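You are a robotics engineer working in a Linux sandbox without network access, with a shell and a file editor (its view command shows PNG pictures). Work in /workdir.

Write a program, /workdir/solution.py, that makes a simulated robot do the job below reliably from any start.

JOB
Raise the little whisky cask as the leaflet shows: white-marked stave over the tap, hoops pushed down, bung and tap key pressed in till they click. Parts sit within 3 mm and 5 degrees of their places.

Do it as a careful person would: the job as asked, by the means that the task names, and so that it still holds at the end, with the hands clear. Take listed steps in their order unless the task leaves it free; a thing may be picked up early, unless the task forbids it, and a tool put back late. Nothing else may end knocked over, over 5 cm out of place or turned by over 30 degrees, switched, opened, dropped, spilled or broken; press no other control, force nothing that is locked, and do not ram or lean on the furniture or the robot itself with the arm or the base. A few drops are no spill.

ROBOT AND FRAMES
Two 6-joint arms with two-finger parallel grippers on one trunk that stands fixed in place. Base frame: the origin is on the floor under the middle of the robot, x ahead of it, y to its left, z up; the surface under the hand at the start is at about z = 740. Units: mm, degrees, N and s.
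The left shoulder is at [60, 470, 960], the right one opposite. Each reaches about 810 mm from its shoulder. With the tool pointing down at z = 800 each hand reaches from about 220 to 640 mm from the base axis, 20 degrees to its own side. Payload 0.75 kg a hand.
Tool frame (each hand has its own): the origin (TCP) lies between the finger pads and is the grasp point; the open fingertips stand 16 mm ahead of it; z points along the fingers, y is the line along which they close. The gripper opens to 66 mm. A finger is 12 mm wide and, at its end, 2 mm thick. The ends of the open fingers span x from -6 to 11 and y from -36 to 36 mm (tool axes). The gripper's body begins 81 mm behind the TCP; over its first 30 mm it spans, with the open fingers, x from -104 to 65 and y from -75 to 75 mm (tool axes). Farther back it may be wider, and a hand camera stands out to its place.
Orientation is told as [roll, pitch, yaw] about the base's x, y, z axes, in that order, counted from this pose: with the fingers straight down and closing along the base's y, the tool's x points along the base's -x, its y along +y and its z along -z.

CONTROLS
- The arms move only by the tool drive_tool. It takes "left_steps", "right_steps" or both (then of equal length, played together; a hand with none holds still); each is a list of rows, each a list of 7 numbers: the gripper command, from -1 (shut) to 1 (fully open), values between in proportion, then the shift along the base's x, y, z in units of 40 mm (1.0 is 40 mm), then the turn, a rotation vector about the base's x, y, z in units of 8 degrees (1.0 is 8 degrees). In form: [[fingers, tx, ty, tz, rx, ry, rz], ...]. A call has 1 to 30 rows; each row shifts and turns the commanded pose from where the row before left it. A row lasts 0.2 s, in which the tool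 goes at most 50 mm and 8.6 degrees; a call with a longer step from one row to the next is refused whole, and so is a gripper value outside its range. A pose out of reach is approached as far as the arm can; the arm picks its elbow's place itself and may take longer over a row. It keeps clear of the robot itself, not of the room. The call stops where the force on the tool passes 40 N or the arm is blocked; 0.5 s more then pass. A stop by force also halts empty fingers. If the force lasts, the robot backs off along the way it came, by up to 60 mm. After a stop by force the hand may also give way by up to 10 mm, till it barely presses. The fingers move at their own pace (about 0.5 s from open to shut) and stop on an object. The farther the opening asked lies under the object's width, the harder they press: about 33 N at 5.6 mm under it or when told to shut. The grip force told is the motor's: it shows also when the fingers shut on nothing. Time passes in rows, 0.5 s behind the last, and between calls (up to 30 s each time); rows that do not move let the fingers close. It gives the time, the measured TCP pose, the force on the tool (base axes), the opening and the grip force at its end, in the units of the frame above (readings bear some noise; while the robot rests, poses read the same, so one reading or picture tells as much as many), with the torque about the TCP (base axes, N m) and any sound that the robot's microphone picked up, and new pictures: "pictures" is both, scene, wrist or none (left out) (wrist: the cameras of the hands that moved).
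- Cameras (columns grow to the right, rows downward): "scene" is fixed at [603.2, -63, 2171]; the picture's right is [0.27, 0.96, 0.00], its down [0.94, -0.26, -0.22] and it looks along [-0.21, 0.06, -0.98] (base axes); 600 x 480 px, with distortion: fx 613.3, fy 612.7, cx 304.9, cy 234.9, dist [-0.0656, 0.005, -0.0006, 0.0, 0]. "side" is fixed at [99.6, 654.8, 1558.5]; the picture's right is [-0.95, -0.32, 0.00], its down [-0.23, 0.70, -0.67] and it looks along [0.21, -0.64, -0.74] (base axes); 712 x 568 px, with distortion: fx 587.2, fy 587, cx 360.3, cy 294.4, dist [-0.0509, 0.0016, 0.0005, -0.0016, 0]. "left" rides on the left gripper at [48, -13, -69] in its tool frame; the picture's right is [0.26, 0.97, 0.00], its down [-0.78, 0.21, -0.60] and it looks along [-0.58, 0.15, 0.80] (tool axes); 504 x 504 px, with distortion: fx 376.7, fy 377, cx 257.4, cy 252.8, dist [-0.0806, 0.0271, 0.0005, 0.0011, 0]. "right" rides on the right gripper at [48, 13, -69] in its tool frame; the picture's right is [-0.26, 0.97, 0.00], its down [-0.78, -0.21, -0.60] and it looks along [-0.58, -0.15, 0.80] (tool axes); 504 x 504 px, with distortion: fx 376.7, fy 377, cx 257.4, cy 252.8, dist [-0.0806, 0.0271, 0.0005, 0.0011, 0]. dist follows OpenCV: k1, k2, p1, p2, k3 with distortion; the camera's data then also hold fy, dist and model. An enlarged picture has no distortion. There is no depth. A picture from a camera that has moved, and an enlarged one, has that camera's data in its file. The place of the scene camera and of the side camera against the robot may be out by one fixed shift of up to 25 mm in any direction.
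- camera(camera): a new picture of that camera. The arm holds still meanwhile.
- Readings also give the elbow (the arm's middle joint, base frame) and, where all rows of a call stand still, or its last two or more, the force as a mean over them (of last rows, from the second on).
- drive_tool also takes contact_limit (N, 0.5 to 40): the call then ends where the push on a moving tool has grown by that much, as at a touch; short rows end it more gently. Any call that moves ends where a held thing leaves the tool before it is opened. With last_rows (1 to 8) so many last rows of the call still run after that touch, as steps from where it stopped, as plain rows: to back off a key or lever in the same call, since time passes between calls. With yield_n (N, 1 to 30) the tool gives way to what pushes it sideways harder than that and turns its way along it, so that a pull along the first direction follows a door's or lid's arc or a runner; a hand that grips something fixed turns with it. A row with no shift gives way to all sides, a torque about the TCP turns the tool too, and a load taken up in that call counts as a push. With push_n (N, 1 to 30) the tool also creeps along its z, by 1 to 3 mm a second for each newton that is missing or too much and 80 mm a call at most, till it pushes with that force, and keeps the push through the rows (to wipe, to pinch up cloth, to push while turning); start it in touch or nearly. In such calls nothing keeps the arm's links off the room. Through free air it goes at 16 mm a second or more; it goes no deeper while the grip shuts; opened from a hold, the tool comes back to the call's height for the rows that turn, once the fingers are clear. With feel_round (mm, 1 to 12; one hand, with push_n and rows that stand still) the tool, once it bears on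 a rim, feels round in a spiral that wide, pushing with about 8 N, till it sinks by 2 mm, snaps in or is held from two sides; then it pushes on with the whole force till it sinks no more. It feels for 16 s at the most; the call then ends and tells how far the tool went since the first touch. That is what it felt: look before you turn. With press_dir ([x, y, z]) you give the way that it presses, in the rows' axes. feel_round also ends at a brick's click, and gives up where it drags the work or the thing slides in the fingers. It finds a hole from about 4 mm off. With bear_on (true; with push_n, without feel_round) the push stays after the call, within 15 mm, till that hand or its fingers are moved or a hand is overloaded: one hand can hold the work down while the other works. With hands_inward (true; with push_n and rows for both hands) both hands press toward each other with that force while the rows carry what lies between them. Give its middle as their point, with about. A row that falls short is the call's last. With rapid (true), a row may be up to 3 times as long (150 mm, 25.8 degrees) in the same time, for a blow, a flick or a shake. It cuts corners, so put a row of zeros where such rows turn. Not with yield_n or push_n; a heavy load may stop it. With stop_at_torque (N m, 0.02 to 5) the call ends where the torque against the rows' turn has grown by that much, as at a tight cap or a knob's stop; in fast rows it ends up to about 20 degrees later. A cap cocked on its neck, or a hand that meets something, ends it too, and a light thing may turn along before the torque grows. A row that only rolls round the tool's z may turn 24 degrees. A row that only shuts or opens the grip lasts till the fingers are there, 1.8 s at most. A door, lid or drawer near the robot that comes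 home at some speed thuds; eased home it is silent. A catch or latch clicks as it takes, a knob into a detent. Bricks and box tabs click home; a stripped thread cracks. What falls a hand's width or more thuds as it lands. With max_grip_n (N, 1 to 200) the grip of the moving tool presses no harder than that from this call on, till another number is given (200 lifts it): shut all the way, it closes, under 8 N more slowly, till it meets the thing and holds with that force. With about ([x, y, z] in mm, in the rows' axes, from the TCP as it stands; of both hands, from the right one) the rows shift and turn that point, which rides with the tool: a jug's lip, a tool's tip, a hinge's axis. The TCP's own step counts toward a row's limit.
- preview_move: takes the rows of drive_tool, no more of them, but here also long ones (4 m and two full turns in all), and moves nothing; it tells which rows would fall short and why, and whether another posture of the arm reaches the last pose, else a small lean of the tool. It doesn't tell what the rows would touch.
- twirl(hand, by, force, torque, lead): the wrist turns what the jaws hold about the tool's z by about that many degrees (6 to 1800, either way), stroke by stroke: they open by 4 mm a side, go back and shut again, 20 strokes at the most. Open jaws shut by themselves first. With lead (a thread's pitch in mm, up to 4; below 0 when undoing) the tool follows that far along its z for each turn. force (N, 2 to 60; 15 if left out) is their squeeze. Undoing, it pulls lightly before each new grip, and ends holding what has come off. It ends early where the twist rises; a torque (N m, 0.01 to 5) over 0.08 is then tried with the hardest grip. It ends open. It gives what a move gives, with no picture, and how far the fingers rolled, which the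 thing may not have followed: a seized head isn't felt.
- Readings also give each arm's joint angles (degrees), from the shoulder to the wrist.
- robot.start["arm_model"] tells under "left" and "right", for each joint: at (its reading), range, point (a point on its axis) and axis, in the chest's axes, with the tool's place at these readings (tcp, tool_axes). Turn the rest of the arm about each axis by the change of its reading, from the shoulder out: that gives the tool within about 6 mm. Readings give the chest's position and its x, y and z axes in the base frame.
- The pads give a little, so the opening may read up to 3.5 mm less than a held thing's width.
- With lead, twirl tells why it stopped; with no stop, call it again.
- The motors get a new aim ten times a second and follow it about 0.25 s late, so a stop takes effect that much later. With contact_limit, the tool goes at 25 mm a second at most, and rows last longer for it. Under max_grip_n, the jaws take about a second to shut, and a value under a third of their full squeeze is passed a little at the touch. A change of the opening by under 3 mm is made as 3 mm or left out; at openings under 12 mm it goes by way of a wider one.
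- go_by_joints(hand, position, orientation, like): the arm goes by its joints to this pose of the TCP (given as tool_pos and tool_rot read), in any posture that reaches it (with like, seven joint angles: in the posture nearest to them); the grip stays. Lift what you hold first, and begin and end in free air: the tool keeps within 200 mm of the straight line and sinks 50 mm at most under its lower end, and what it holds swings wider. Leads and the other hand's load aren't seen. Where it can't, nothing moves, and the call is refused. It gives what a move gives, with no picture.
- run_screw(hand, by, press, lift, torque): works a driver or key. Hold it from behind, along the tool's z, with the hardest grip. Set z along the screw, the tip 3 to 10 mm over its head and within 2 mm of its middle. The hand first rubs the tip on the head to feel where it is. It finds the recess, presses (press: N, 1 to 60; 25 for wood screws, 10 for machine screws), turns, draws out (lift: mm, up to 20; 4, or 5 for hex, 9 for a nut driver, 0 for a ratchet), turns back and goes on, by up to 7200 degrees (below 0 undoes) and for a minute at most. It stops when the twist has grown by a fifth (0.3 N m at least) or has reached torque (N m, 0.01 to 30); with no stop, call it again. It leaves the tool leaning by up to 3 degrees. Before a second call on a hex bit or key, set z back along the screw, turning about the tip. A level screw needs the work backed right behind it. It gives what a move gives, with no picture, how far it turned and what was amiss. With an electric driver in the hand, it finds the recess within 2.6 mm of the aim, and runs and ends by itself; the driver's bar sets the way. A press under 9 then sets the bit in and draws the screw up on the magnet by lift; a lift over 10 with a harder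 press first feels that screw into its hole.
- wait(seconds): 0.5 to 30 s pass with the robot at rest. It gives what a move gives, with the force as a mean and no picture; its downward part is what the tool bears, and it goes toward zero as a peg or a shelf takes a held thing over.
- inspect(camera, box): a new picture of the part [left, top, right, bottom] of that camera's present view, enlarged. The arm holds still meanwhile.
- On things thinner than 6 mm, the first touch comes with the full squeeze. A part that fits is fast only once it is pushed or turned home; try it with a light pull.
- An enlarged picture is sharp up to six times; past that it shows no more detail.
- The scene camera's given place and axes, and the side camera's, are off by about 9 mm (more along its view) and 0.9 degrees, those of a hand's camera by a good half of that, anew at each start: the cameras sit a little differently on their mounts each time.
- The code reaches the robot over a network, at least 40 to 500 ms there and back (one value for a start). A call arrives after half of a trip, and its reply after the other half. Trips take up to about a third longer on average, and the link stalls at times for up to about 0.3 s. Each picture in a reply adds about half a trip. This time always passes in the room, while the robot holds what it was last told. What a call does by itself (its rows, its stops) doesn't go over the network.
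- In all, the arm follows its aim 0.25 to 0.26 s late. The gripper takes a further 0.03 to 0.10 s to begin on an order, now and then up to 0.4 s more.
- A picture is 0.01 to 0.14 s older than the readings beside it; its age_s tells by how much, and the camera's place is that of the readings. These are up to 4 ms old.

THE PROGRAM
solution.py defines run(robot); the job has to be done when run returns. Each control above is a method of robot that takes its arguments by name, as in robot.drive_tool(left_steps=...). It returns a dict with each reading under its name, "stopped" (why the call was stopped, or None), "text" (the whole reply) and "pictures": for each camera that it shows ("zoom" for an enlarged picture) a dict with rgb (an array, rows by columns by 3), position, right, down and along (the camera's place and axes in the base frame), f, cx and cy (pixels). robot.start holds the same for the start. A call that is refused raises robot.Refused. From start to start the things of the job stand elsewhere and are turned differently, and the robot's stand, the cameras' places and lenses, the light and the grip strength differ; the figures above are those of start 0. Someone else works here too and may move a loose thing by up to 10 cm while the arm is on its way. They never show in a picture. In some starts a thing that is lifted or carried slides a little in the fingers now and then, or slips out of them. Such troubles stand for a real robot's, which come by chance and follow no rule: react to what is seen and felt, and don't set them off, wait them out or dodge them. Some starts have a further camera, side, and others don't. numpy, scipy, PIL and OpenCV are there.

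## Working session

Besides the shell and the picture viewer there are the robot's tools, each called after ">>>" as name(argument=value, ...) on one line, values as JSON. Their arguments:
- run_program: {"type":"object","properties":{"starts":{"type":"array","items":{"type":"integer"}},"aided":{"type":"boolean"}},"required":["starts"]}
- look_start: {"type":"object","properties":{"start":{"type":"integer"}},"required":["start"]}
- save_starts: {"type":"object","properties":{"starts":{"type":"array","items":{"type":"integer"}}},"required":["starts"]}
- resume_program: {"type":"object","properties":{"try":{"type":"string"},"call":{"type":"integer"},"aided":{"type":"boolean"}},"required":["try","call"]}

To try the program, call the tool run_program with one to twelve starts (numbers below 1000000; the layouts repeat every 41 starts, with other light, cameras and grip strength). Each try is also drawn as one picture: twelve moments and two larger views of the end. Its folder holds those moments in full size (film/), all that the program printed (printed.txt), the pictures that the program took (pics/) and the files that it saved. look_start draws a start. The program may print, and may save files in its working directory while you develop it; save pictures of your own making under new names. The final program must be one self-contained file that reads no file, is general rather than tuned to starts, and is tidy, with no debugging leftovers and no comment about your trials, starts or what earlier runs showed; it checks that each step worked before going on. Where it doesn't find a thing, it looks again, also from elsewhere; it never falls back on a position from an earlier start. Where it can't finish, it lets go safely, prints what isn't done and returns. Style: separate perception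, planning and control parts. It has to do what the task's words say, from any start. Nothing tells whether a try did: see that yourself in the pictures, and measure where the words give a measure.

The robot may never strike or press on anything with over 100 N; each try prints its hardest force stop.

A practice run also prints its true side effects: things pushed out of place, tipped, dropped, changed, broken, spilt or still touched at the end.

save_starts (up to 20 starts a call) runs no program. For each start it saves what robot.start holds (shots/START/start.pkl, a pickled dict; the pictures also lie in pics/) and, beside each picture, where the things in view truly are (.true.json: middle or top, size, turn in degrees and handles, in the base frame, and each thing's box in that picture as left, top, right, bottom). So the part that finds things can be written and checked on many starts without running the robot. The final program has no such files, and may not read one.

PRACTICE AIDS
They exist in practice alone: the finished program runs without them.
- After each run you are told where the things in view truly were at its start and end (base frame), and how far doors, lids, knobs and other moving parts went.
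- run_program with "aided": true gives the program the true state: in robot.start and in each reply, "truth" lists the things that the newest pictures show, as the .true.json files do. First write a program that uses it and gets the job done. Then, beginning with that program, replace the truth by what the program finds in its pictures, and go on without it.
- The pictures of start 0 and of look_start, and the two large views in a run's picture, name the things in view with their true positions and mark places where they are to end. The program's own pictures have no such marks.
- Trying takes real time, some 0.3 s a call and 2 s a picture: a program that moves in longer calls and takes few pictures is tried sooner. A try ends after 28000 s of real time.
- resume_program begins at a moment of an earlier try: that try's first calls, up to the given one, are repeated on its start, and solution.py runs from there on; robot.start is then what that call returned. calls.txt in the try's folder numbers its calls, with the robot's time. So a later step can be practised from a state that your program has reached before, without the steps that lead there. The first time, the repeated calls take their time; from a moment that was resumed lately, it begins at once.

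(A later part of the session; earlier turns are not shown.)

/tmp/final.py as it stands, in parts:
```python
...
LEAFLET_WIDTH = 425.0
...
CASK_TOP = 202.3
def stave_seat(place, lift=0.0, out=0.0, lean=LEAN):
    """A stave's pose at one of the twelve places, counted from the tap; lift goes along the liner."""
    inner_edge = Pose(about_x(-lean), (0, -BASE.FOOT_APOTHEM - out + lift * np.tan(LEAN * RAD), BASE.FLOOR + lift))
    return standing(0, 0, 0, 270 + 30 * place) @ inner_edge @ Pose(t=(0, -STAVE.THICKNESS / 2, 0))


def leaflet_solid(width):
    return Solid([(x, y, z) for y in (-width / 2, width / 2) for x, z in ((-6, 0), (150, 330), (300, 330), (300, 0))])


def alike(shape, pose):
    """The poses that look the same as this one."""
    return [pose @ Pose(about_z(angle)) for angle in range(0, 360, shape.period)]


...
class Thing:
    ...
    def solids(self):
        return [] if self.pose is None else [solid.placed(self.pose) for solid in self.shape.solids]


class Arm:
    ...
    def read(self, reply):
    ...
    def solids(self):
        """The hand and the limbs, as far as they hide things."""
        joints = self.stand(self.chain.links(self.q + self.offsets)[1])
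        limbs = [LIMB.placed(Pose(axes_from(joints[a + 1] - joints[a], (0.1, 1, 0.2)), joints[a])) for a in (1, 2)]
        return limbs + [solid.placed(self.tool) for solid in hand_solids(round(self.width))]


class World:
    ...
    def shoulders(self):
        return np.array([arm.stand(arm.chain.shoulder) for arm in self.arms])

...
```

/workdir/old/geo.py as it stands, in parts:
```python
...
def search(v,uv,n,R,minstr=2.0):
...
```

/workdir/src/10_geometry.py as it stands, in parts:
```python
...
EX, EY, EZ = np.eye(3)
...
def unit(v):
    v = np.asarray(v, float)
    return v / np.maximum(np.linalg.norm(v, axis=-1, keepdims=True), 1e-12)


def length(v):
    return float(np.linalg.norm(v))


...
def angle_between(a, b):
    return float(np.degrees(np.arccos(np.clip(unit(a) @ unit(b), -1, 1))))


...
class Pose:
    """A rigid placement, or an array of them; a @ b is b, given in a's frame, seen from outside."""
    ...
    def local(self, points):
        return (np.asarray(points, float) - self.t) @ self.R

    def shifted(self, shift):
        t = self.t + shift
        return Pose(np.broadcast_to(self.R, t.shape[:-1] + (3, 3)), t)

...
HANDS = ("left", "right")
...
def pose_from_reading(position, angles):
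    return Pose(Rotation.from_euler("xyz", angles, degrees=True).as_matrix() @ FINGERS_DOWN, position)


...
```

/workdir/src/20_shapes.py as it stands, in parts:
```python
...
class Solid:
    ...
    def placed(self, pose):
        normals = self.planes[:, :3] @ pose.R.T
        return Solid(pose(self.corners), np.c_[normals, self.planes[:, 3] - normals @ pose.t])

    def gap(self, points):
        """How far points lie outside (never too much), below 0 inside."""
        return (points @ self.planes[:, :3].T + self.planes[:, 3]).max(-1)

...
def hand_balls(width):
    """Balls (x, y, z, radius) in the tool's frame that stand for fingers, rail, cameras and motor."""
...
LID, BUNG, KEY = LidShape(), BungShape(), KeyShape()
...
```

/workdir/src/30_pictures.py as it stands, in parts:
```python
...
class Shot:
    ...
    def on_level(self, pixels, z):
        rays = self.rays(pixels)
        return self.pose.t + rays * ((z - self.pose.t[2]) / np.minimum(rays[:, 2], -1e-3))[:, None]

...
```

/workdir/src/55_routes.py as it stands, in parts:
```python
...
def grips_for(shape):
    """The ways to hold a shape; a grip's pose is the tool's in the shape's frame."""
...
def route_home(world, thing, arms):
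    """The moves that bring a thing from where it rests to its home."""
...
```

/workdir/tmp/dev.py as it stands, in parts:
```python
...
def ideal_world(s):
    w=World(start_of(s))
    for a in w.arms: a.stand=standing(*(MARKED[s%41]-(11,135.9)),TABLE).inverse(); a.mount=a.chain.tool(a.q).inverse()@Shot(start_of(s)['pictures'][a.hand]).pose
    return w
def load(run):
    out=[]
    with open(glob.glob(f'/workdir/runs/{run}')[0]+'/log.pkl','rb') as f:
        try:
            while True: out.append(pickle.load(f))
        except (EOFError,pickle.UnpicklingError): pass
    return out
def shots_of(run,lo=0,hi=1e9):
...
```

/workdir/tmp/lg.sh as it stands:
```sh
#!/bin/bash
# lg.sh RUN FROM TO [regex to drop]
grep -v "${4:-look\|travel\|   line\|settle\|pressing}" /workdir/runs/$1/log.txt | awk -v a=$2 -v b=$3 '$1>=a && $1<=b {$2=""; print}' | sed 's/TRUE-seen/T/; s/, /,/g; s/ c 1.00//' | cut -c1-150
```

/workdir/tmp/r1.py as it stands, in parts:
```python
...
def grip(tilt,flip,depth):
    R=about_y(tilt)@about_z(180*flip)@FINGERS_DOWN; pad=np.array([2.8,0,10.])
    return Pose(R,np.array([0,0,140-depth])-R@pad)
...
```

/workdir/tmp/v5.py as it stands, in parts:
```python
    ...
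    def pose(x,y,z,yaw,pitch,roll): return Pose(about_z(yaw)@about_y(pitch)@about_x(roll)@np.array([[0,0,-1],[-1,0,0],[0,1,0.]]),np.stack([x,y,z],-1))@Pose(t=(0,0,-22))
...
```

View /workdir/tmp/a.png

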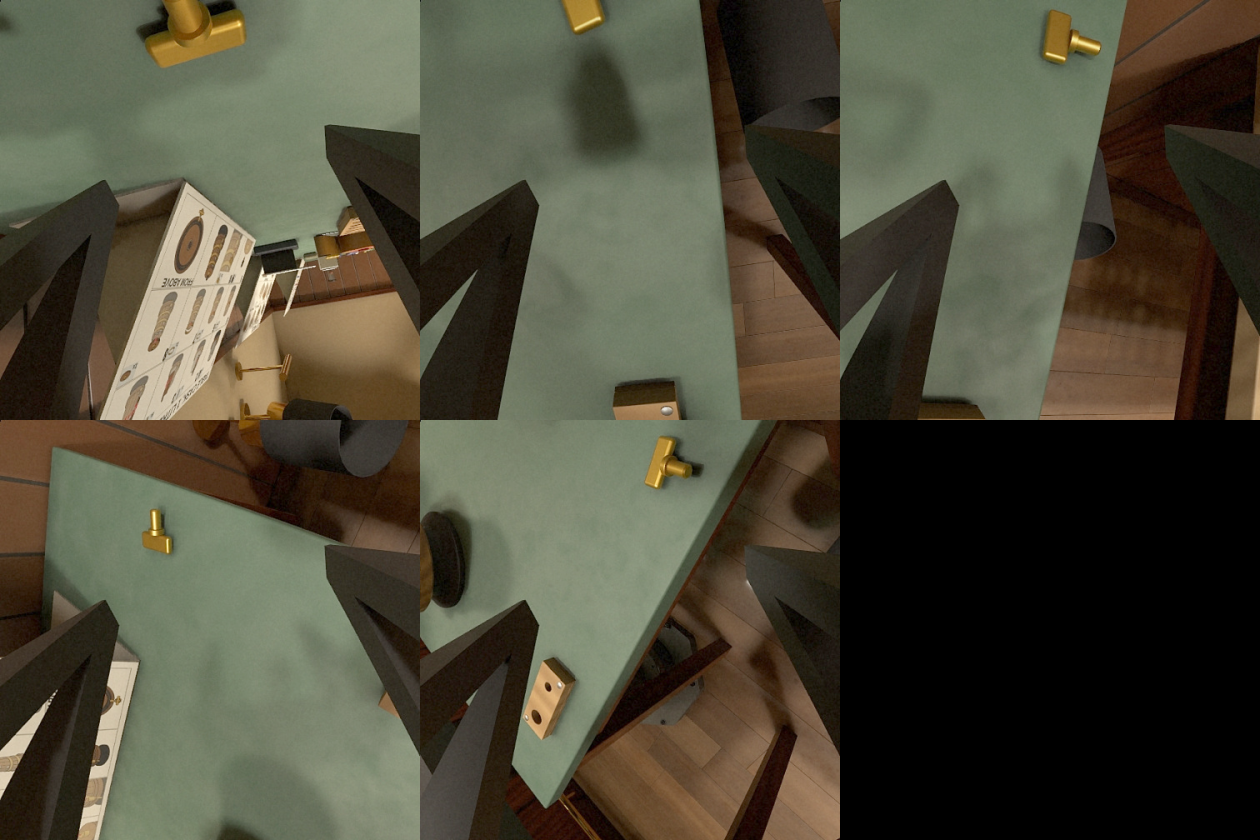

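```bash
cd /workdir && grep -n "table_grid\|over_table\|TABLE_CORNER" src/[0-9]*.py | cut -c1-170; sed -n '/def over_table/,/^$/p' src/30_pictures.py; cat > tmp/k3.py <<'E'
exec(open('/workdir/tmp/dev.py').read())
S=shots_of('040_start413',850,871)
for sh,px in zip(S[2:],((1056-840,38),(157,543-420),(658-420,462-420))):
    print(sh.n,sh.on_level(np.array([px])*504/420,7))
w=ideal_world(413); print(w.shoulders())
for k,st in enumerate(w.staves): st.pose=st.home=stave_seat(k)
for t in w.loose: t.pose=t.home
import re
lf=[l for l in open('/workdir/runs/040_start413/log.txt') if 'LEAFLET' in l or ('FOUND tap' in l)]; print(lf)
w.leaflet=leaflet_solid(LEAFLET_WIDTH+30).placed(Pose(*pickle.load(open('/workdir/tmp/real.pkl','rb'))[413%41][1]))
p0=Pose(*[p for n,p,_ in S[0].d['things'] if n=='tap key'][0])
for dx,dy in ((0,0),(60,0),(75,0),(90,0),(100,0),(90,30)):
    w.key.pose=p0.shifted(np.array([dx,dy,0.])); t=time.time(); m=route_home(w,w.key,w.arms); print(w.key.pose.t,[(x.arm.hand,x.grip.rough) for x in m],round(time.time()-t))
R=pickle.load(open('/workdir/tmp/real.pkl','rb'))
for i,nm in enumerate(('L','M','S','lid','bung','key')):
    P=np.array([R[k][0][i][1] for k in R]); print(nm,P.min(0),P.max(0),np.sort(P[:,0])[-6:])
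E
timeout 400 python3 tmp/k3.py
```

```text
src/25_world.py:13:TABLE_CORNER = np.array([-196.0, -366.0])
src/25_world.py:42:def table_grid(spacing):
src/30_pictures.py:78:        spots = table_grid(12)
src/30_pictures.py:88:    def over_table(self):
src/30_pictures.py:91:        inward = (self.on_level(grid(rows, columns)[:, ::-1], 0)[:, :2] - TABLE_CORNER).min(1)
src/40_things.py:63:    spots = table_grid(3 if radius > 40 else 2)
src/40_things.py:68:    spots = spots[share_on(shot, surroundings, shot.off_cloth * shot.over_table)[1] < 0.65]
src/40_things.py:125:        pixels = np.argwhere(shot.silhouette(clouds, 5) & (shot.free > 0) & shot.over_table)
src/40_things.py:154:    floor, spots = table_grid(2), table_grid(4)
src/67_lookout.py:103:        spots = table_grid(20) + 8 * EZ
    def over_table(self):
        """Which pixels have the table behind them, and not the floor."""
        columns, rows = (np.arange(1.5, size, 4) for size in self.size)
        inward = (self.on_level(grid(rows, columns)[:, ::-1], 0)[:, :2] - TABLE_CORNER).min(1)
        return cv2.resize(inward.reshape(len(rows), -1), self.size.tolist()) > 0

864 [[ 270.94 -314.6     7.  ]]
866 [[ 271.51 -314.81    7.  ]]
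870 [[ 273.28 -314.7     7.  ]]
[[-340.   325.9  220. ]
 [-340.  -614.1  220. ]]
['  26   71.2 LEAFLET [272.0, 24.0, 0.0]\n', '  48  132.1 FOUND tap key [199.4, -347.5, 12.5] yaw 175 tilt 103 \n']
[ 199.44 -347.48   12.48] [('right', False), ('right', False), ('left', False)] 6
[ 259.44 -347.48   12.48] [('right', False), ('left', False)] 6
[ 274.44 -347.48   12.48] [('right', False), ('left', False)] 6
[ 289.44 -347.48   12.48] [('right', True), ('right', False), ('left', False)] 6
[ 299.44 -347.48   12.48] [] 6
[ 289.44 -317.48   12.48] [] 6
L [-117.29 -236.68   -0.  ] [ 177.62 -162.64    0.32] [-53.94 -53.   -52.6  -41.1  -35.94 177.62]
M [  49.9  -292.87   -0.  ] [205.31  25.17   0.51] [166.56 166.98 167.83 170.45 176.88 205.31]
S [-127.71  221.43   -0.19] [178.73 322.39   0.24] [-95.24 -93.72 -90.88 -90.06 -81.72 178.73]
lid [-131.24   46.84   -0.15] [156.67 180.6    0.29] [-90.7  -88.85 -86.93 -86.46 -79.99 156.67]
bung [-169.37 -351.65   -0.17] [181.8   74.68  13.97] [122.06 125.24 126.23 128.55 157.61 181.8 ]
key [-174.4  -371.74   12.44] [199.7   64.1   12.61] [136.27 143.32 148.9  151.32 152.57 199.7 ]
```

```bash
cd /workdir && sed -n 70,87p src/30_pictures.py; tmp/lg.sh 040_start418 830 845 'TEXT\|look\|settle\|travel' | cut -c1-150; python3 - <<'E'
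import glob,re,numpy as np
D={}
for f in glob.glob('runs/0[234][0346]_start*/log.txt'):
    L=open(f).read().split('\n')
    for i,l in enumerate(L):
        m=re.search(r'TAKE \w+ (tap key|bung|lid) .*home(\[.*\])',l)
        if m:
            n=next((re.search(r'at_rest '+m[1]+r' 1 sup (\S+) n (\d+).*home(\[[^\]]*\])',x) for x in L[i:i+25] if 'at_rest '+m[1]+' 1' in x),None)
            if n and float(n[1])>0.7: D.setdefault(m[1],[]).append(np.array(eval(n[3]))-eval(m[2]))
for k,v in D.items():
    v=np.array(v); print(k,len(v),'sd',v.std(0).round(2),'max',np.abs(v).max(0).round(1)); print(np.sort(v[:,2]).round(1)[[0,1,2,3,4,-5,-4,-3,-2,-1]] if len(v)>10 else v)
E
```

```text
        """The same shot with edges of hue to the fore: rounded brass shows its true outline that way."""
        shot, colour = copy.copy(self), cv2.GaussianBlur(self.rgb.astype(np.float32), (0, 0), 0.8) + 25
        shot.tone, shot._grain = 400 * colour / colour.sum(2, keepdims=True) + 0.3 * self.tone, {}
        return shot

    def oddness(self):
        """How far each pixel's hue is from that of the table's green cloth."""
        spots = table_grid(12)
        hues = self.sample(self.hue, np.vstack([self.project(spots[self.shows(spots)]), self.centre]))
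        green = hues[:, 1] - hues[:, 0]
        return np.linalg.norm(self.hue - np.median(hues[green > np.percentile(green, 90) - 0.04], axis=0), axis=2)

    def off_cloth(self):
        return (self.oddness > 0.06).astype(np.uint8) * self.free

830  line left err [0.1,0.2,-0.1] F [1.9,-2.7,-1.5] w 37.1
830  PRESS [-0.0,-0.0,-36.0] at [-86.2,0.3,113.1] r 86.2 10.4
831  pressing [305.5,193.3,861.1] F [2.2,-2.4,8.0] w 37.1
832  pressing [304.4,193.4,856.7] F [5.8,-6.0,12.2] w 37.1
833  pressing [304.4,193.4,856.9] F [-0.7,1.3,0.1] w 37.1
833  pressed to [-87.6,0.4,108.1] r 87.6 click True
835  line left err [0.5,-0.3,0.6] F [0.1,0.4,-3.7] w 51.9
842  at_rest tap key 2 sup 0.88 n 115 home[0.2,-0.4,0.5,-2.0,-0.2,0.9]
bung 70 sd [0.4  0.32 0.36 0.52 0.42 0.  ] max [1.2 1.2 1.2 2.5 1.2 0. ]
[-1.2 -1.1 -1.1 -1.  -0.9  0.1  0.2  0.3  0.5  0.5]
tap key 108 sd [0.32 0.46 1.03 1.26 0.85 0.97] max [1.1 2.1 4.7 4.6 2.7 2.6]
[-3.  -1.  -1.  -0.9 -0.8  2.2  2.2  2.3  3.3  4.7]
```

```bash
cd /workdir && sed -n '/^def hand_solids/,$p' src/20_shapes.py | head -60; grep -n "def hand_balls" -B3 -A25 src/*.py | grep -v "^src/20_" | head -40; sed -n '/^class Room/,/^def /p' src/50_paths.py; python3 - <<'E'
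import glob,re
for f in sorted(glob.glob('runs/0[234][0346]_start*/log.txt')):
    L=open(f).read().split('\n'); out=[]
    for i,l in enumerate(L):
        m=re.search(r'TAKE (\w)\w+ tap key grip (\d+) slant (\d+) home',l)
        if m:
            n=next((re.search(r'pressed to \[.*, (\S+)\].*click (\w)',x) for x in L[i:i+60] if 'pressed to' in x),None)
            F=[float(re.search(r'F \[.*, (\S+)\]',x)[1]) for x in L[i:i+40] if 'pressing [' in x]
            out.append(f"{m[1]}{m[2]}/{m[3]}:{n and n[2]}{max(F,default=0):.0f}")
    print(f[5:-8].replace('_start','_'),','.join(out),end=' | ')
E
```

```text
def hand_solids(width):
    return finger_solids(width) + [block(-32, 32, -78, 78, -120, -78), block(-106, 0, -25, 25, -140, -88),
                                   block(30, 72, -28, 28, -95, -55), drum(38, -215, -115, sides=10)]


@functools.cache
def hand_balls(width):
    """Balls (x, y, z, radius) in the tool's frame that stand for fingers, rail, cameras and motor."""
    balls = [(x, y, -98, 22) for x in (-12, 12) for y in range(-56, 57, 28)]
    balls += [(-45, 0, -125, 24), (-80, 0, -135, 28), (0, 0, -135, 36), (0, 0, -170, 36)]
    for side in (-1, 1):
        balls += [(-90, 10 * side, -122, 22), (-68, 8 * side, -110, 21), (50, 12 * side, -82, 16.5)]
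        for back in (0, 0.07, 0.15, 0.23, 0.32, 0.42, 0.53, 0.66, 0.82, 1):
            xs, outwards = (8 + 9.6 * back, 3.2 - 3.8 * back, -1.7 - 17.2 * back), (4.7 * back, 2 + 20.3 * back)
            balls += [(*finger_point(x, d, 16.4 - 47.4 * back, side, width), 0) for x in xs for d in outwards]
        balls += [(*finger_point(x, d, z, side, width), 16)
                  for x, d, z in ((-8, 18, -46), (10, 18, -46), (-14, 24, -68), (12, 24, -68))]
    return np.array(balls, float)


BASE, RACK, HOLDER = BaseShape(), RackShape(), HolderShape()
STAVE, PAINTED_STAVE, STAVE_TOP = StaveShape(), StaveShape(0.3), StaveTopShape()
LID, BUNG, KEY = LidShape(), BungShape(), KeyShape()
HOOPS = [HoopShape(radius) for radius in (64.0, 60.45, 57.05)]


class Room:
    """Tells how much room an arm, with this opening and load, has in given postures."""
    PLENTY = 40.0

    def __init__(self, arm, solids, width, load=(), other=None):
        self.arm, self.width, self.load = arm, width, load
        self.solids, self.base = list(solids) + KEEP_OUT, arm.stand(arm.chain.shoulder) - 100 * EZ
        self.lows = np.array([solid.low for solid in self.solids])
        self.highs = np.array([solid.high for solid in self.solids])
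        self.other = None
        if other is not None:
            centres, radii = other.balls(other.q, other.width)
            coarse = (radii > 0) | (np.arange(len(radii)) % 9 == 0)
            self.other = centres[coarse], np.maximum(radii[coarse], 8) + (40 if other.held else 10)

    def at(self, q, plenty=PLENTY, tips_on_table=False):
        centres, radii = self.arm.balls(np.atleast_2d(q), self.width, self.load)
        count = len(centres)
        off_base = (np.linalg.norm(centres - self.base, axis=-1) - radii)[:, :-2 * BALLS_PER_LIMB].min(1) - ARM_BASE_RADIUS
        centres, radii = centres.reshape(-1, 3), np.tile(radii, count)
        low, high = (centres - (radii + plenty)[:, None]).T, (centres + (radii + plenty)[:, None]).T
        room = np.minimum(plenty, centres[:, 2] - radii + (np.where(radii > 0, -4, 3) if tips_on_table else 0))
        for index in np.flatnonzero(((self.lows < high.max(1)) & (self.highs > low.min(1))).all(1)):
            solid = self.solids[index]
            near = np.flatnonzero((low[2] < solid.high[2]) & (low[1] < solid.high[1]) & (high[1] > solid.low[1])
                                  & (low[0] < solid.high[0]) & (high[0] > solid.low[0]))
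            room[near] = np.minimum(room[near], solid.gap(centres[near]) - radii[near])
        if self.other is not None:
            some = np.flatnonzero((radii > 0) | (np.arange(len(radii)) % 5 == 0))
            room[some] = np.minimum(room[some], (cdist(centres[some], self.other[0]) - self.other[1]).min(1) - radii[some])
        return np.minimum(room.reshape(count, -1).min(1), off_base)


JOINT_LEVERS = np.array([8.0, 8.0, 6.0, 4.0, 4.0, 2.0])


def travel(a, b):
020_0 l84/16:F29,l84/15:T7 | 020_1 l84/14:T17 | 020_10 l84/16:T24 | 020_11 l84/14:T18 | 020_12  | 020_3 l84/16:T17 | 020_32 r82/17:T15 | 020_4 l84/15:T22 | 020_5 l84/14:T20 | 020_7 r84/13:T24 | 020_8 l84/16:T16 | 020_9  | 023_15 l84/16:T27 | 023_17  | 023_23 l84/14:F29,l82/18:T7 | 023_24 l84/13:F29,l84/13:T28,l84/15:F28 | 023_34 l84/14:F33,l84/14:F33,l84/15:T21 | 023_36 l84/15:T17 | 023_37 l84/13:T20 | 023_38 l84/14:F30,r84/15:T9 | 023_39 l84/16:F35,l84/15:T35 | 023_43 l84/14:T26 | 023_62 r84/14:T25 | 023_73 r84/14:T24 | 024_40 l84/14:F30,l84/16:T13 | 024_44 l84/15:T25 | 024_45 l84/16:T19 | 024_46 l84/15:F29,l84/17:T11 | 024_47 l84/12:F29,l82/17:T12 | 024_48 r84/14:F29,r84/16:T10 | 024_49 l84/14:F30,l82/18:T20 | 024_50 l84/15:T14 | 024_51 l84/15:T11 | 024_52 l84/14:F32,l84/16:F33,l84/15:F35,l84/15:F34,l84/15:F33,l84/16:F32,l84/15:F33,l84/15:F35,l84/15:F33,l84/15:F32,l84/15:F30,l84/15:F32,l84/15:F34,l84/15:F31,l84/15:F35 | 024_53 l84/15:F33,l84/16:T28 | 024_58  | 026_54  | 026_55 l84/15:F29,l82/18:T11 | 026_56 l84/14:T10 | 026_57 l84/15:T16 | 026_59 l84/16:T17 | 026_60 l84/15:T25 | 026_64 l84/13:T20 | 026_66 l84/15:T10 | 026_80 l84/15:F28,l84/15:T14,l82/17:T8,l82/18:T7 | 026_85 l84/14:T20 | 026_93 l84/14:T19 | 026_99 l84/16:T15 | 030_68  | 033_102 l84/13:F29,l82/18:T15 | 033_114 r84/14:F30,r84/14:T23 | 033_125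 l84/15:T10,l84/15:T8 | 033_71 l82/16:T17 | 033_72 r84/15:F29,r84/15:T12 | 033_74 l84/15:T27 | 033_75 l84/15:F29,l84/16:T7 | 033_76 l84/15:T17 | 033_77 l84/15:F29,l84/17:T13 | 033_78 l84/15:T16 | 033_79 l84/16:T15 | 033_83 l84/14:F29,l84/15:T10 | 036_144 r82/17:T12 | 040_311 l84/14:T20 | 040_413  | 040_414 l84/15:T7 | 040_416 l84/15:T8 | 040_417 r84/15:T22 | 040_418 l84/14:F29,l84/16:T8,l83/21:T12 | 040_419 l84/14:T9 | 040_420 l84/15:F28,l84/16:T25 | 040_421 l84/13:T17 | 040_436 l84/14:T26 | 040_438 l84/14:T19 | 040_450 l84/14:T8 | 
```

```bash
cd /workdir && cat > tmp/k4.py <<'E'
exec(open('/workdir/tmp/dev.py').read())
w=ideal_world(418)
for k,st in enumerate(w.staves): st.pose=st.home=stave_seat(k)
for t in w.loose: t.pose=t.home
G=grips_for(KEY); print(KEY.TOP,KEY.SHANK,KEY.WIDTH,KEY.THICKNESS,w.key.home.t)
named=[(t.name,s) for t in w.things if t is not w.key for s in t.solids()]
for g in range(76,90):
    for home in alike(KEY,w.key.home):
        tool=home@G[g].pose
        if tool.R[0,2]<0: continue
        B=hand_balls(37); c=tool(B[:,:3]); gaps=np.array([s.gap(c)-B[:,3] for n,s in named]); i,j=np.unravel_index(gaps.argmin(),gaps.shape)
        print(g,'slant',round(angle_between(tool.R[:,2],-EZ)),'toolx',tool.R[:,0],'tcp',tool.t,'gap',gaps.min().round(1),named[i][0],B[j], 'stave top edge in tool',tool.local(np.array([-54,0,CASK_TOP])),'lid',tool.local(np.array([-55,0,CASK_TOP+6])))
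E
timeout 100 python3 tmp/k4.py; sed -n '/^class LidShape/,/^class BungShape/p;/^class KeyShape/,/^def /p' src/20_shapes.py; for r in 024_start52 033_start75 033_start77 040_start420; do echo $r; n=$(grep -m1 "TAKE.*tap key.*home" runs/$r/log.txt | awk '{print $1}'); tmp/lg.sh $r $n $((n+36)) 'look\|travel\|settle\|   line\|shut' | cut -c1-110; done
```

```text
39.5 18.0 37.2 6.6 [-89.2   0.   74.1]
76 slant 35 toolx [-0.82  0.   -0.57] tcp [-89.83   0.   119.62] gap 17.0 large hoop [ -1.7 -18.5  16.4   0. ] stave top edge in tool [-76.77   0.   -47.17] lid [-79.39   0.   -52.66]
77 slant 35 toolx [ 0.82 -0.    0.57] tcp [-92.64   0.   116.01] gap 14.8 large hoop [ 8.  18.5 16.4  0. ] stave top edge in tool [ 81.15  -0.   -48.52] lid [ 83.77  -0.   -54.01]
78 slant 30 toolx [-0.87  0.   -0.5 ] tcp [-89.5   0.  119.8] gap 16.0 lid [ -68.   -8. -110.   21.] stave top edge in tool [-71.99   0.   -53.7 ] lid [-74.12   0.   -59.39]
79 slant 30 toolx [ 0.87 -0.    0.5 ] tcp [-93.11   0.   116.65] gap 15.9 large hoop [ 8.  18.5 16.4  0. ] stave top edge in tool [ 76.69  -0.   -54.62] lid [ 78.83  -0.   -60.31]
80 slant 25 toolx [-0.91  0.   -0.42] tcp [-88.92  -0.   119.84] gap 15.2 lid [ -68.   -8. -110.   21.] stave top edge in tool [-66.5    0.   -59.97] lid [-68.13   0.   -65.83]
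81 slant 25 toolx [ 0.91 -0.    0.42] tcp [-93.05   0.   117.18] gap 10.2 small hoop [ 50.  -12.  -82.   16.5] stave top edge in tool [ 71.36  -0.   -60.64] lid [ 72.99  -0.   -66.5 ]
82 slant 20 toolx [-0.94  0.   -0.34] tcp [-88.28  -0.   119.75] gap 13.3 lid [ -68.   -8. -110.   21.] stave top edge in tool [-60.45   0.   -65.85] lid [-61.56   0.   -71.83]
83 slant 20 toolx [ 0.94 -0.    0.34] tcp [-92.86   0.   117.59] gap 2.8 lid [ 50.  -12.  -82.   16.5] stave top edge in tool [ 65.49  -0.   -66.31] lid [ 66.6   -0.   -72.29]
84 slant 15 toolx [-0.97  0.   -0.26] tcp [-87.86  -0.   119.51] gap 5.3 bung [ -90.   10. -122.   22.] stave top edge in tool [-54.13   0.   -71.2 ] lid [-54.72   0.   -77.26]
85 slant 15 toolx [ 0.97 -0.    0.26] tcp [-92.4    0.   117.88] gap -5.7 lid [ 50.  -12.  -82.   16.5] stave top edge in tool [ 58.94  -0.   -71.6 ] lid [ 59.53  -0.   -77.66]
86 slant 10 toolx [-0.98  0.   -0.17] tcp [-87.5   -0.   119.14] gap -6.8 bung [ -90.   10. -122.   22.] stave top edge in tool [-47.43   0.   -76.08] lid [-47.49   0.   -82.16]
87 slant 10 toolx [ 0.98 -0.    0.17] tcp [-91.85   0.   118.05] gap -14.0 lid [ 50.  -12.  -82.   16.5] stave top edge in tool [ 51.9  -0.  -76.4] lid [ 51.96  -0.   -82.48]
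88 slant 5 toolx [-1.    0.   -0.09] tcp [-87.21  -0.   118.63] gap -18.4 bung [ -90.   10. -122.   22.] stave top edge in tool [-40.37   0.   -80.45] lid [-39.9    0.   -86.52]
89 slant 5 toolx [ 1.   -0.    0.09] tcp [-91.69   0.   118.09] gap -18.3 lid [ 50.  -12.  -82.   16.5] stave top edge in tool [ 44.88  -0.   -80.61] lid [ 44.41  -0.   -86.67]
class LidShape(Shape):
    """A disc on a spigot, with a brass collar round the bung's hole."""
    RADIUS, UNDERSIDE, FACE, COLLAR, TOP, period = 55.8, 8.4, 18.2, 15.8, 34.0, 15

    def __init__(self):
        self.fixed_edges = np.vstack([circle(self.RADIUS, self.FACE, 60), circle(self.COLLAR, self.TOP, 24),
                                      circle(9.3, self.TOP, 16), circle(self.RADIUS, self.UNDERSIDE, 30),
                                      circle(self.COLLAR, self.FACE, 24)])
        self.solids = [drum(43, 0, self.UNDERSIDE), drum(self.RADIUS, self.UNDERSIDE, self.FACE, sides=36),
                       drum(self.COLLAR, self.FACE, self.TOP)]
        self.skin = np.vstack([solid.corners[::2] for solid in self.solids[:2]])
        self.sole = np.vstack([circle(20, 0, 6), circle(43, 0, 24), circle(self.RADIUS, self.UNDERSIDE, 30)])[:, :3]

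    def edges(self, eye):
        return np.vstack([self.fixed_edges, flanks(self.COLLAR, self.FACE, self.TOP, eye, 4)])


class BungShape(Shape):
class KeyShape(Shape):
    """Shank, flange and paddle, along z from the shank's tip; the paddle's width lies along x."""
    SHANK, FLANGE, TOP, WIDTH, THICKNESS, ROUNDING, period = 18.0, 23.0, 39.5, 37.2, 6.6, 2.0, 180

    def __init__(self):
        self.middle = (self.FLANGE + self.TOP) / 2 * EZ
        self.half = np.array([self.WIDTH, self.THICKNESS, self.TOP - self.FLANGE]) / 2
        self.fixed_edges = np.vstack([circle(4.0, 0, 14), circle(7.3, self.SHANK, 20), circle(7.3, self.FLANGE, 14)])
        paddle = self.middle + (self.half - 0.5) * np.array(list(itertools.product((-1, 1), repeat=3)))
        self.solids = [drum(4.9, 1, self.SHANK, sides=12), drum(7.3, self.SHANK, self.FLANGE, sides=14), Solid(paddle)]
        self.skin = np.vstack([paddle, circle(5, 0, 6)[:, :3], circle(7.3, 20, 6)[:, :3]])
        self.rests = [self.tipped(103, 12.5)]

    def edges(self, eye):
        """Of the paddle's rounded edges, only those on its outline show."""
        edges = [self.fixed_edges, flanks(4.9, 1.5, self.SHANK, eye, 7), flanks(7.3, self.SHANK, self.FLANGE, eye, 2)]
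        for axis, signs in itertools.product(range(3), itertools.product((-1, 1), repeat=2)):
            along, corner = np.eye(3)[axis] * (self.half - self.ROUNDING), np.insert(signs, axis, 0)
            middle = self.middle + corner * (self.half - self.ROUNDING)
            out = unit(np.cross(along, eye - middle))
            out *= np.sign(out @ corner)
            if (out * corner >= 0).all():
                edges.append(line(middle - along, middle + along, round(length(along) / 1.3)) + np.r_[self.ROUNDING * out, 0, 0, 0])
        return np.vstack(edges)


FINGERTIP = np.array([3.2, 0.0, 16.3])
PAD = np.array([2.8, 0.0, 11.0])


def finger_point(x, outward, z, side, width):
024_start52
877  at_rest tap key 2 sup 0.81 n 121 home[-0.0,0.2,9.9,1.4,-0.9,0.4]
877  TAKE left tap key grip 84 slant 14 home[-0.0,0.2,9.9,1.4,-0.9,0.4]
882  at_rest tap key 1 sup 0.86 n 57 home[0.1,0.2,10.9,0.8,-1.2,1.2]
886  PRESS [-0.0,-0.0,-30.0] at [-87.1,-0.1,119.1] r 87.1 15.9
887  pressing [310.5,96.9,866.1] F [3.5,-4.2,5.8] w 37.0
888  pressing [310.7,97.0,864.2] F [1.6,-3.8,13.9] w 37.0
889  pressing [310.4,96.9,862.2] F [2.2,-3.5,18.5] w 37.0
890  pressing [310.4,96.9,861.9] F [0.4,-2.0,25.2] w 37.0
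891  pressing [310.5,96.9,861.1] F [0.1,-0.6,29.0] w 37.0
892  pressing [310.5,96.9,861.0] F [0.3,-1.8,28.0] w 37.0
893  pressing [310.3,97.0,861.2] F [0.2,-1.3,3.6] w 37.0
893  pressed to [-87.3,-0.2,111.7] r 87.3 click False
900  at_rest tap key 2 sup 0.72 n 109 home[0.1,-0.1,2.3,-0.6,-1.3,0.3]
900  TAKE left tap key grip 84 slant 16 home[0.1,-0.1,2.3,-0.6,-1.3,0.3]
902  at_rest tap key 1 sup 0.89 n 56 home[-0.3,-0.3,2.4,-1.1,-1.0,0.5]
906  TEXT heard: snap
906  PRESS [-0.0,-0.0,-34.0] at [-87.5,-0.9,110.6] r 87.5 7.4
907  pressing [309.9,96.4,858.9] F [0.3,-2.1,9.3] w 37.0
908  pressing [310.0,96.4,858.7] F [0.3,0.5,16.7] w 37.0
909  pressing [310.0,96.5,858.5] F [-0.7,1.6,20.5] w 37.0
910  pressing [310.0,96.9,858.2] F [-0.6,1.9,24.7] w 37.0
911  pressing [310.1,97.1,857.8] F [1.4,-2.0,31.0] w 37.0
912  pressing [310.0,97.2,857.4] F [0.4,-0.4,28.7] w 37.0
913  pressing [309.9,97.3,857.0] F [-0.4,1.9,31.8] w 37.0
033_start75
872  at_rest tap key 2 sup 0.74 n 122 home[0.1,-0.2,11.0,0.2,-0.0,0.8]
872  TAKE left tap key grip 84 slant 15 home[0.1,-0.2,11.0,0.2,-0.0,0.8]
876  at_rest tap key 1 sup 0.77 n 61 home[0.4,-0.1,10.5,2.0,-1.5,1.0]
881  PRESS [-0.0,-0.0,-30.0] at [-87.2,0.4,119.0] r 87.2 15.5
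882  pressing [318.8,4.1,862.4] F [2.2,-4.2,3.7] w 37.0
883  pressing [318.9,3.9,861.4] F [1.7,-2.1,12.4] w 37.0
884  pressing [319.0,3.9,859.8] F [1.3,-3.8,24.0] w 37.0
885  pressing [319.0,3.9,859.7] F [-1.1,1.7,23.8] w 37.0
886  pressing [319.1,3.9,859.4] F [-2.9,1.5,29.0] w 37.0
887  pressing [318.6,3.8,859.1] F [0.2,-3.2,1.8] w 37.0
887  pressed to [-87.2,0.2,111.8] r 87.2 click False
895  at_rest tap key 2 sup 0.70 n 108 home[0.3,0.0,3.8,-1.1,-0.5,-1.4]
895  TAKE left tap key grip 84 slant 16 home[0.3,0.0,3.8,-1.1,-0.5,-1.4]
898  at_rest tap key 1 sup 0.89 n 56 home[0.1,0.1,4.2,-1.5,-0.9,-0.6]
902  PRESS [-0.0,-0.0,-34.0] at [-88.3,-0.8,112.6] r 88.3 9.2
903  TEXT heard: snap
903  pressing [317.6,3.0,858.5] F [2.1,-0.9,7.4] w 37.0
904  pressing [317.5,2.8,858.1] F [-1.9,2.8,0.3] w 37.0
904  pressed to [-88.2,-0.8,110.8] r 88.2 click True
033_start77
895  at_rest tap key 2 sup 0.73 n 134 home[0.1,-0.5,11.6,0.2,0.3,1.0]
895  TAKE left tap key grip 84 slant 15 home[0.1,-0.5,11.6,0.2,0.3,1.0]
900  at_rest tap key 1 sup 0.80 n 56 home[0.7,0.2,11.0,2.0,-2.0,0.7]
905  PRESS [-0.0,-0.0,-30.0] at [-88.2,0.6,118.2] r 88.3 16.0
906  pressing [261.5,44.5,863.4] F [2.3,-2.3,4.5] w 37.0
907  pressing [261.3,44.2,861.6] F [-1.3,0.7,16.6] w 37.0
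908  pressing [261.4,44.2,861.4] F [-1.0,1.4,23.8] w 37.0
909  pressing [261.6,44.1,861.0] F [-2.7,3.9,25.7] w 37.0
910  pressing [261.5,44.1,860.6] F [-0.6,1.6,29.4] w 37.0
911  pressing [261.3,44.0,860.6] F [-2.8,2.6,-0.1] w 37.0
911  pressed to [-88.3,0.5,111.2] r 88.3 click False
919  at_rest tap key 2 sup 0.64 n 110 home[-0.2,0.3,3.0,-1.9,0.6,-1.0]
919  TAKE left tap key grip 84 slant 17 home[-0.2,0.3,3.0,-1.9,0.6,-1.0]
922  at_rest tap key 1 sup 0.84 n 55 home[-0.1,-0.2,4.1,-1.1,0.4,-1.3]
927  PRESS [-0.0,-0.0,-34.0] at [-88.7,0.0,112.3] r 88.7 9.1
928  pressing [260.7,43.8,860.1] F [1.3,-3.3,7.7] w 37.0
929  TEXT heard: snap
929  pressing [260.8,43.8,858.0] F [2.6,-2.3,13.2] w 37.0
930  pressing [260.7,43.7,858.1] F [-0.1,0.3,0.0] w 37.0
930  pressed to [-88.7,0.0,108.6] r 88.7 click True
040_start420
1005  at_rest tap key 2 sup 0.72 n 115 home[-0.0,-0.3,11.0,0.1,0.2,0.6]
1005  TAKE left tap key grip 84 slant 15 home[-0.0,-0.3,11.0,0.1,0.2,0.6]
1008  at_rest tap key 1 sup 0.83 n 58 home[-0.0,-0.1,11.5,0.9,-0.1,-0.1]
1013  PRESS [-0.0,-0.0,-30.0] at [-87.5,-0.1,119.5] r 87.5 16.5
1014  pressing [410.8,100.4,865.5] F [4.6,-3.4,4.8] w 36.9
1015  pressing [411.0,100.3,864.3] F [1.2,-1.8,15.0] w 36.9
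1016  pressing [410.7,100.5,863.1] F [-1.7,0.5,20.2] w 36.9
1017  pressing [410.7,100.5,862.9] F [-1.4,1.8,25.3] w 36.9
1018  pressing [410.7,100.4,862.5] F [-3.6,1.9,28.0] w 36.9
1019  pressing [410.5,100.2,862.7] F [-2.0,1.3,4.6] w 36.9
1019  pressed to [-88.5,-0.0,112.7] r 88.5 click False
1027  at_rest tap key 2 sup 0.78 n 109 home[0.0,-0.2,4.2,-1.1,-0.2,-0.3]
1027  TAKE left tap key grip 84 slant 16 home[0.0,-0.2,4.2,-1.1,-0.2,-0.3]
1029  at_rest tap key 1 sup 0.93 n 55 home[0.4,-0.1,4.2,-0.4,-1.2,1.0]
1035  PRESS [-0.0,-0.0,-34.0] at [-87.1,0.3,113.0] r 87.1 9.2
1036  pressing [411.9,101.0,862.9] F [1.6,-2.2,8.7] w 37.0
1037  pressing [411.8,101.1,861.1] F [-2.0,1.1,14.5] w 37.0
1038  pressing [411.9,101.1,861.0] F [-0.9,0.1,19.3] w 37.0
1039  pressing [411.8,101.1,860.2] F [-1.8,0.4,22.6] w 37.0
1040  TEXT heard: snap
1040  pressing [411.3,101.0,856.4] F [2.8,-3.4,25.0] w 36.9
1041  pressing [411.1,100.7,856.6] F [-1.2,-0.4,2.6] w 36.9
1041  pressed to [-87.9,0.3,106.6] r 87.9 click True
```

```bash
cd /workdir && cat > tmp/k5.py <<'E'
exec(open('/workdir/tmp/dev.py').read())
for run,lo,hi in (('040_start418',796,801),('040_start420',1013,1018),('040_start420',1035,1040),('033_start75',881,886),('033_start77',905,910),('024_start52',886,892)):
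    print(run)
    for kind,n,d in load(run):
        if kind=='call' and lo<=n<=hi: r=d['reply']; print('  ',n,r['left_tool_pos'],r['left_tool_rot'],r['left_ft_force'],r['left_moment'])
E
timeout 200 python3 tmp/k5.py
```

```text
040_start418
   796 [311.9, 191.6, 869.3] [0.6, -14.6, 0.3] [0.3, -2.0, 0.2] [0.19, 0.1, 0.03]
   797 [311.4, 191.7, 866.3] [0.6, -14.3, 0.2] [2.4, -3.7, 3.6] [-0.04, -0.24, -0.04]
   798 [311.4, 191.4, 865.2] [0.6, -14.5, 0.4] [-0.5, -0.3, 17.6] [0.14, -1.08, 0.07]
   799 [311.4, 191.4, 864.9] [0.6, -14.5, 0.5] [-1.0, 0.3, 19.7] [-0.14, -1.37, 0.07]
   800 [311.3, 191.5, 864.2] [0.6, -14.6, 0.5] [-1.5, 1.0, 26.7] [0.13, -1.77, 0.11]
   801 [311.3, 191.5, 864.0] [0.6, -14.6, 0.4] [-1.8, 1.2, 29.0] [0.07, -1.88, 0.11]
040_start420
   1013 [411.6, 100.0, 869.5] [-2.3, -11.6, 4.5] [0.7, -0.7, 1.6] [-0.01, -0.09, -0.03]
   1014 [410.8, 100.4, 865.5] [-2.3, -11.4, 4.7] [4.6, -3.4, 4.8] [-0.05, -0.17, -0.03]
   1015 [411.0, 100.3, 864.3] [-2.3, -11.5, 4.7] [1.2, -1.8, 15.0] [-0.02, -0.87, 0.11]
   1016 [410.7, 100.5, 863.1] [-2.1, -11.8, 4.8] [-1.7, 0.5, 20.2] [-0.19, -1.34, 0.13]
   1017 [410.7, 100.5, 862.9] [-2.1, -11.8, 4.8] [-1.4, 1.8, 25.3] [-0.03, -1.66, 0.11]
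   1018 [410.7, 100.4, 862.5] [-2.1, -11.9, 4.9] [-3.6, 1.9, 28.0] [-0.06, -1.77, 0.03]
040_start420
   1035 [411.8, 100.7, 863.0] [-2.3, -12.5, 5.0] [4.9, -5.1, -1.4] [0.2, 0.03, 0.06]
   1036 [411.9, 101.0, 862.9] [-2.5, -12.5, 4.9] [1.6, -2.2, 8.7] [0.03, -0.07, -0.01]
   1037 [411.8, 101.1, 861.1] [-2.2, -12.6, 5.2] [-2.0, 1.1, 14.5] [-0.41, -1.44, 0.04]
   1038 [411.9, 101.1, 861.0] [-2.2, -12.6, 5.2] [-0.9, 0.1, 19.3] [-0.05, -1.16, 0.08]
   1039 [411.8, 101.1, 860.2] [-2.2, -12.7, 5.2] [-1.8, 0.4, 22.6] [-0.05, -1.57, 0.06]
   1040 [411.3, 101.0, 856.4] [-2.1, -12.4, 5.2] [2.8, -3.4, 25.0] [0.04, -0.57, -0.01]
033_start75
   881 [318.6, 3.7, 866.3] [2.9, -13.1, -1.7] [2.4, -6.9, 0.5] [0.18, 0.13, 0.05]
   882 [318.8, 4.1, 862.4] [3.1, -13.0, -1.7] [2.2, -4.2, 3.7] [-0.05, -0.12, 0.01]
   883 [318.9, 3.9, 861.4] [3.1, -13.1, -1.7] [1.7, -2.1, 12.4] [-0.16, -0.81, 0.01]
   884 [319.0, 3.9, 859.8] [3.2, -13.5, -1.6] [1.3, -3.8, 24.0] [0.02, -1.33, 0.04]
   885 [319.0, 3.9, 859.7] [3.2, -13.5, -1.6] [-1.1, 1.7, 23.8] [0.05, -1.4, -0.01]
   886 [319.1, 3.9, 859.4] [3.2, -13.5, -1.7] [-2.9, 1.5, 29.0] [-0.31, -2.39, 0.04]
033_start77
   905 [261.3, 44.2, 867.6] [0.5, -15.3, 0.7] [1.0, -3.6, 1.4] [0.21, 0.08, 0.03]
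   906 [261.5, 44.5, 863.4] [0.5, -15.3, 0.7] [2.3, -2.3, 4.5] [-0.18, -0.14, 0.04]
   907 [261.3, 44.2, 861.6] [0.6, -15.6, 0.8] [-1.3, 0.7, 16.6] [-0.06, -1.04, 0.06]
   908 [261.4, 44.2, 861.4] [0.6, -15.6, 0.8] [-1.0, 1.4, 23.8] [0.05, -1.37, 0.07]
   909 [261.6, 44.1, 861.0] [0.6, -15.6, 0.7] [-2.7, 3.9, 25.7] [-0.21, -1.71, 0.06]
   910 [261.5, 44.1, 860.6] [0.5, -15.7, 0.7] [-0.6, 1.6, 29.4] [0.02, -1.77, 0.09]
024_start52
   886 [310.5, 96.9, 868.6] [-2.1, -12.0, 4.3] [3.2, -6.2, -1.9] [0.07, 0.06, 0.09]
   887 [310.5, 96.9, 866.1] [-2.1, -11.9, 4.3] [3.5, -4.2, 5.8] [-0.05, -0.16, -0.01]
   888 [310.7, 97.0, 864.2] [-2.1, -11.8, 4.5] [1.6, -3.8, 13.9] [-0.06, -0.65, 0.05]
   889 [310.4, 96.9, 862.2] [-2.0, -12.2, 4.8] [2.2, -3.5, 18.5] [0.04, -1.19, 0.07]
   890 [310.4, 96.9, 861.9] [-2.0, -12.2, 4.7] [0.4, -2.0, 25.2] [-0.08, -1.83, 0.01]
   891 [310.5, 96.9, 861.1] [-2.0, -12.3, 4.6] [0.1, -0.6, 29.0] [-0.25, -2.29, 0.07]
   892 [310.5, 96.9, 861.0] [-2.0, -12.3, 4.6] [0.3, -1.8, 28.0] [-0.03, -2.01, 0.07]
```

```bash
cd /workdir; cat > tmp/k6.py <<'E'
exec(open('/workdir/tmp/dev.py').read())
import re
for d in sorted(glob.glob('/workdir/runs/040_start*')+glob.glob('/workdir/runs/033_start*')):
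    run=os.path.basename(d); steps=[(int(l.split()[0]),' '.join(l.split()[2:])) for l in open(d+'/log.txt') if re.search('TAKE|PUSH_|SEARCH',l)]
    hits={}
    for kind,n,x in load(run):
        if kind=='call' and 'left_moment' in x['reply']:
            for h in HANDS:
                M,F=np.array(x['reply'][h+'_moment']),np.array(x['reply'][h+'_ft_force'])
                if length(M)>0.95:
                    s=[s for s in steps if s[0]<n][-1:]; R=pose_from_reading(x['reply'][h+'_tool_pos'],x['reply'][h+'_tool_rot']).R
                    hits[s[0][1][:44] if s else '']=(n,round(length(M),1),round(length(F)),(R.T@np.cross(F,M)/(F@F)*1000).round().astype(int).tolist(),(R.T@unit(F)).round(1).tolist())
    for k,v in hits.items(): print(run[:3],run[9:],k,*v)
E
timeout 500 python3 tmp/k6.py; grep -n "class BungShape" -A4 src/20_shapes.py
```

```text
033 102 TAKE left tap key grip 84 slant 13 home[0.2, 848 1.3 29 [-41, 0, 12] [-0.3, -0.1, -1.0]
033 114 TAKE right tap key grip 84 slant 14 home[0.3 839 1.9 30 [-62, 9, 10] [-0.2, 0.0, -1.0]
033 72 TAKE right tap key grip 84 slant 15 home[0.1 987 2.0 29 [-68, -2, 15] [-0.2, 0.0, -1.0]
033 74 TAKE left tap key grip 84 slant 15 home[-0.1 856 1.7 26 [-61, 4, 13] [-0.2, 0.0, -1.0]
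033 75 TAKE left tap key grip 84 slant 15 home[0.1, 886 2.4 29 [-81, -9, 10] [-0.1, 0.1, -1.0]
033 77 TAKE left tap key grip 84 slant 15 home[0.1, 910 1.8 29 [-58, 0, 15] [-0.3, 0.1, -1.0]
033 78 PUSH_DOWN edge left az -30 slant 15 r 56.5 z 478 1.2 33 [26, -11, -22] [-0.7, -0.2, -0.7]
033 83 TAKE left tap key grip 84 slant 14 home[0.1, 783 2.0 29 [-66, 1, 12] [-0.2, -0.1, -1.0]
040 417 TAKE right tap key grip 84 slant 15 home[0.4 864 1.1 22 [-45, 14, 9] [-0.2, -0.2, -0.9]
040 418 PUSH_DOWN edge left az -30 slant 15 r 56.5 z 538 1.0 32 [24, -9, -18] [-0.6, -0.2, -0.7]
040 418 TAKE left tap key grip 84 slant 14 home[-0.4 801 1.9 29 [-64, 2, 13] [-0.2, 0.1, -1.0]
040 418 TAKE left tap key grip 84 slant 16 home[0.2, 814 1.6 14 [-108, -2, -17] [0.2, 0.1, -1.0]
040 420 TAKE left tap key grip 84 slant 15 home[-0.0 1018 1.8 28 [-62, -7, 5] [-0.1, 0.0, -1.0]
040 420 TAKE left tap key grip 84 slant 16 home[0.0, 1039 1.6 23 [-68, -8, 10] [-0.1, -0.0, -1.0]
040 436 PUSH_DOWN edge left az -30 slant 15 r 60.3 z 445 1.0 24 [39, -1, -16] [-0.4, -0.2, -0.9]
040 436 TAKE left tap key grip 84 slant 14 home[-0.1 822 1.6 25 [-59, -6, 14] [-0.2, -0.1, -1.0]
215:class BungShape(Shape):
216-    """A cork shank under a dark, bevelled head; the origin is at the shank's tip."""
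217-    SHANK, BEVEL, TOP, RADIUS, period = 15.2, 28.0, 31.0, 14.0, 15
218-
219-    def __init__(self):
```

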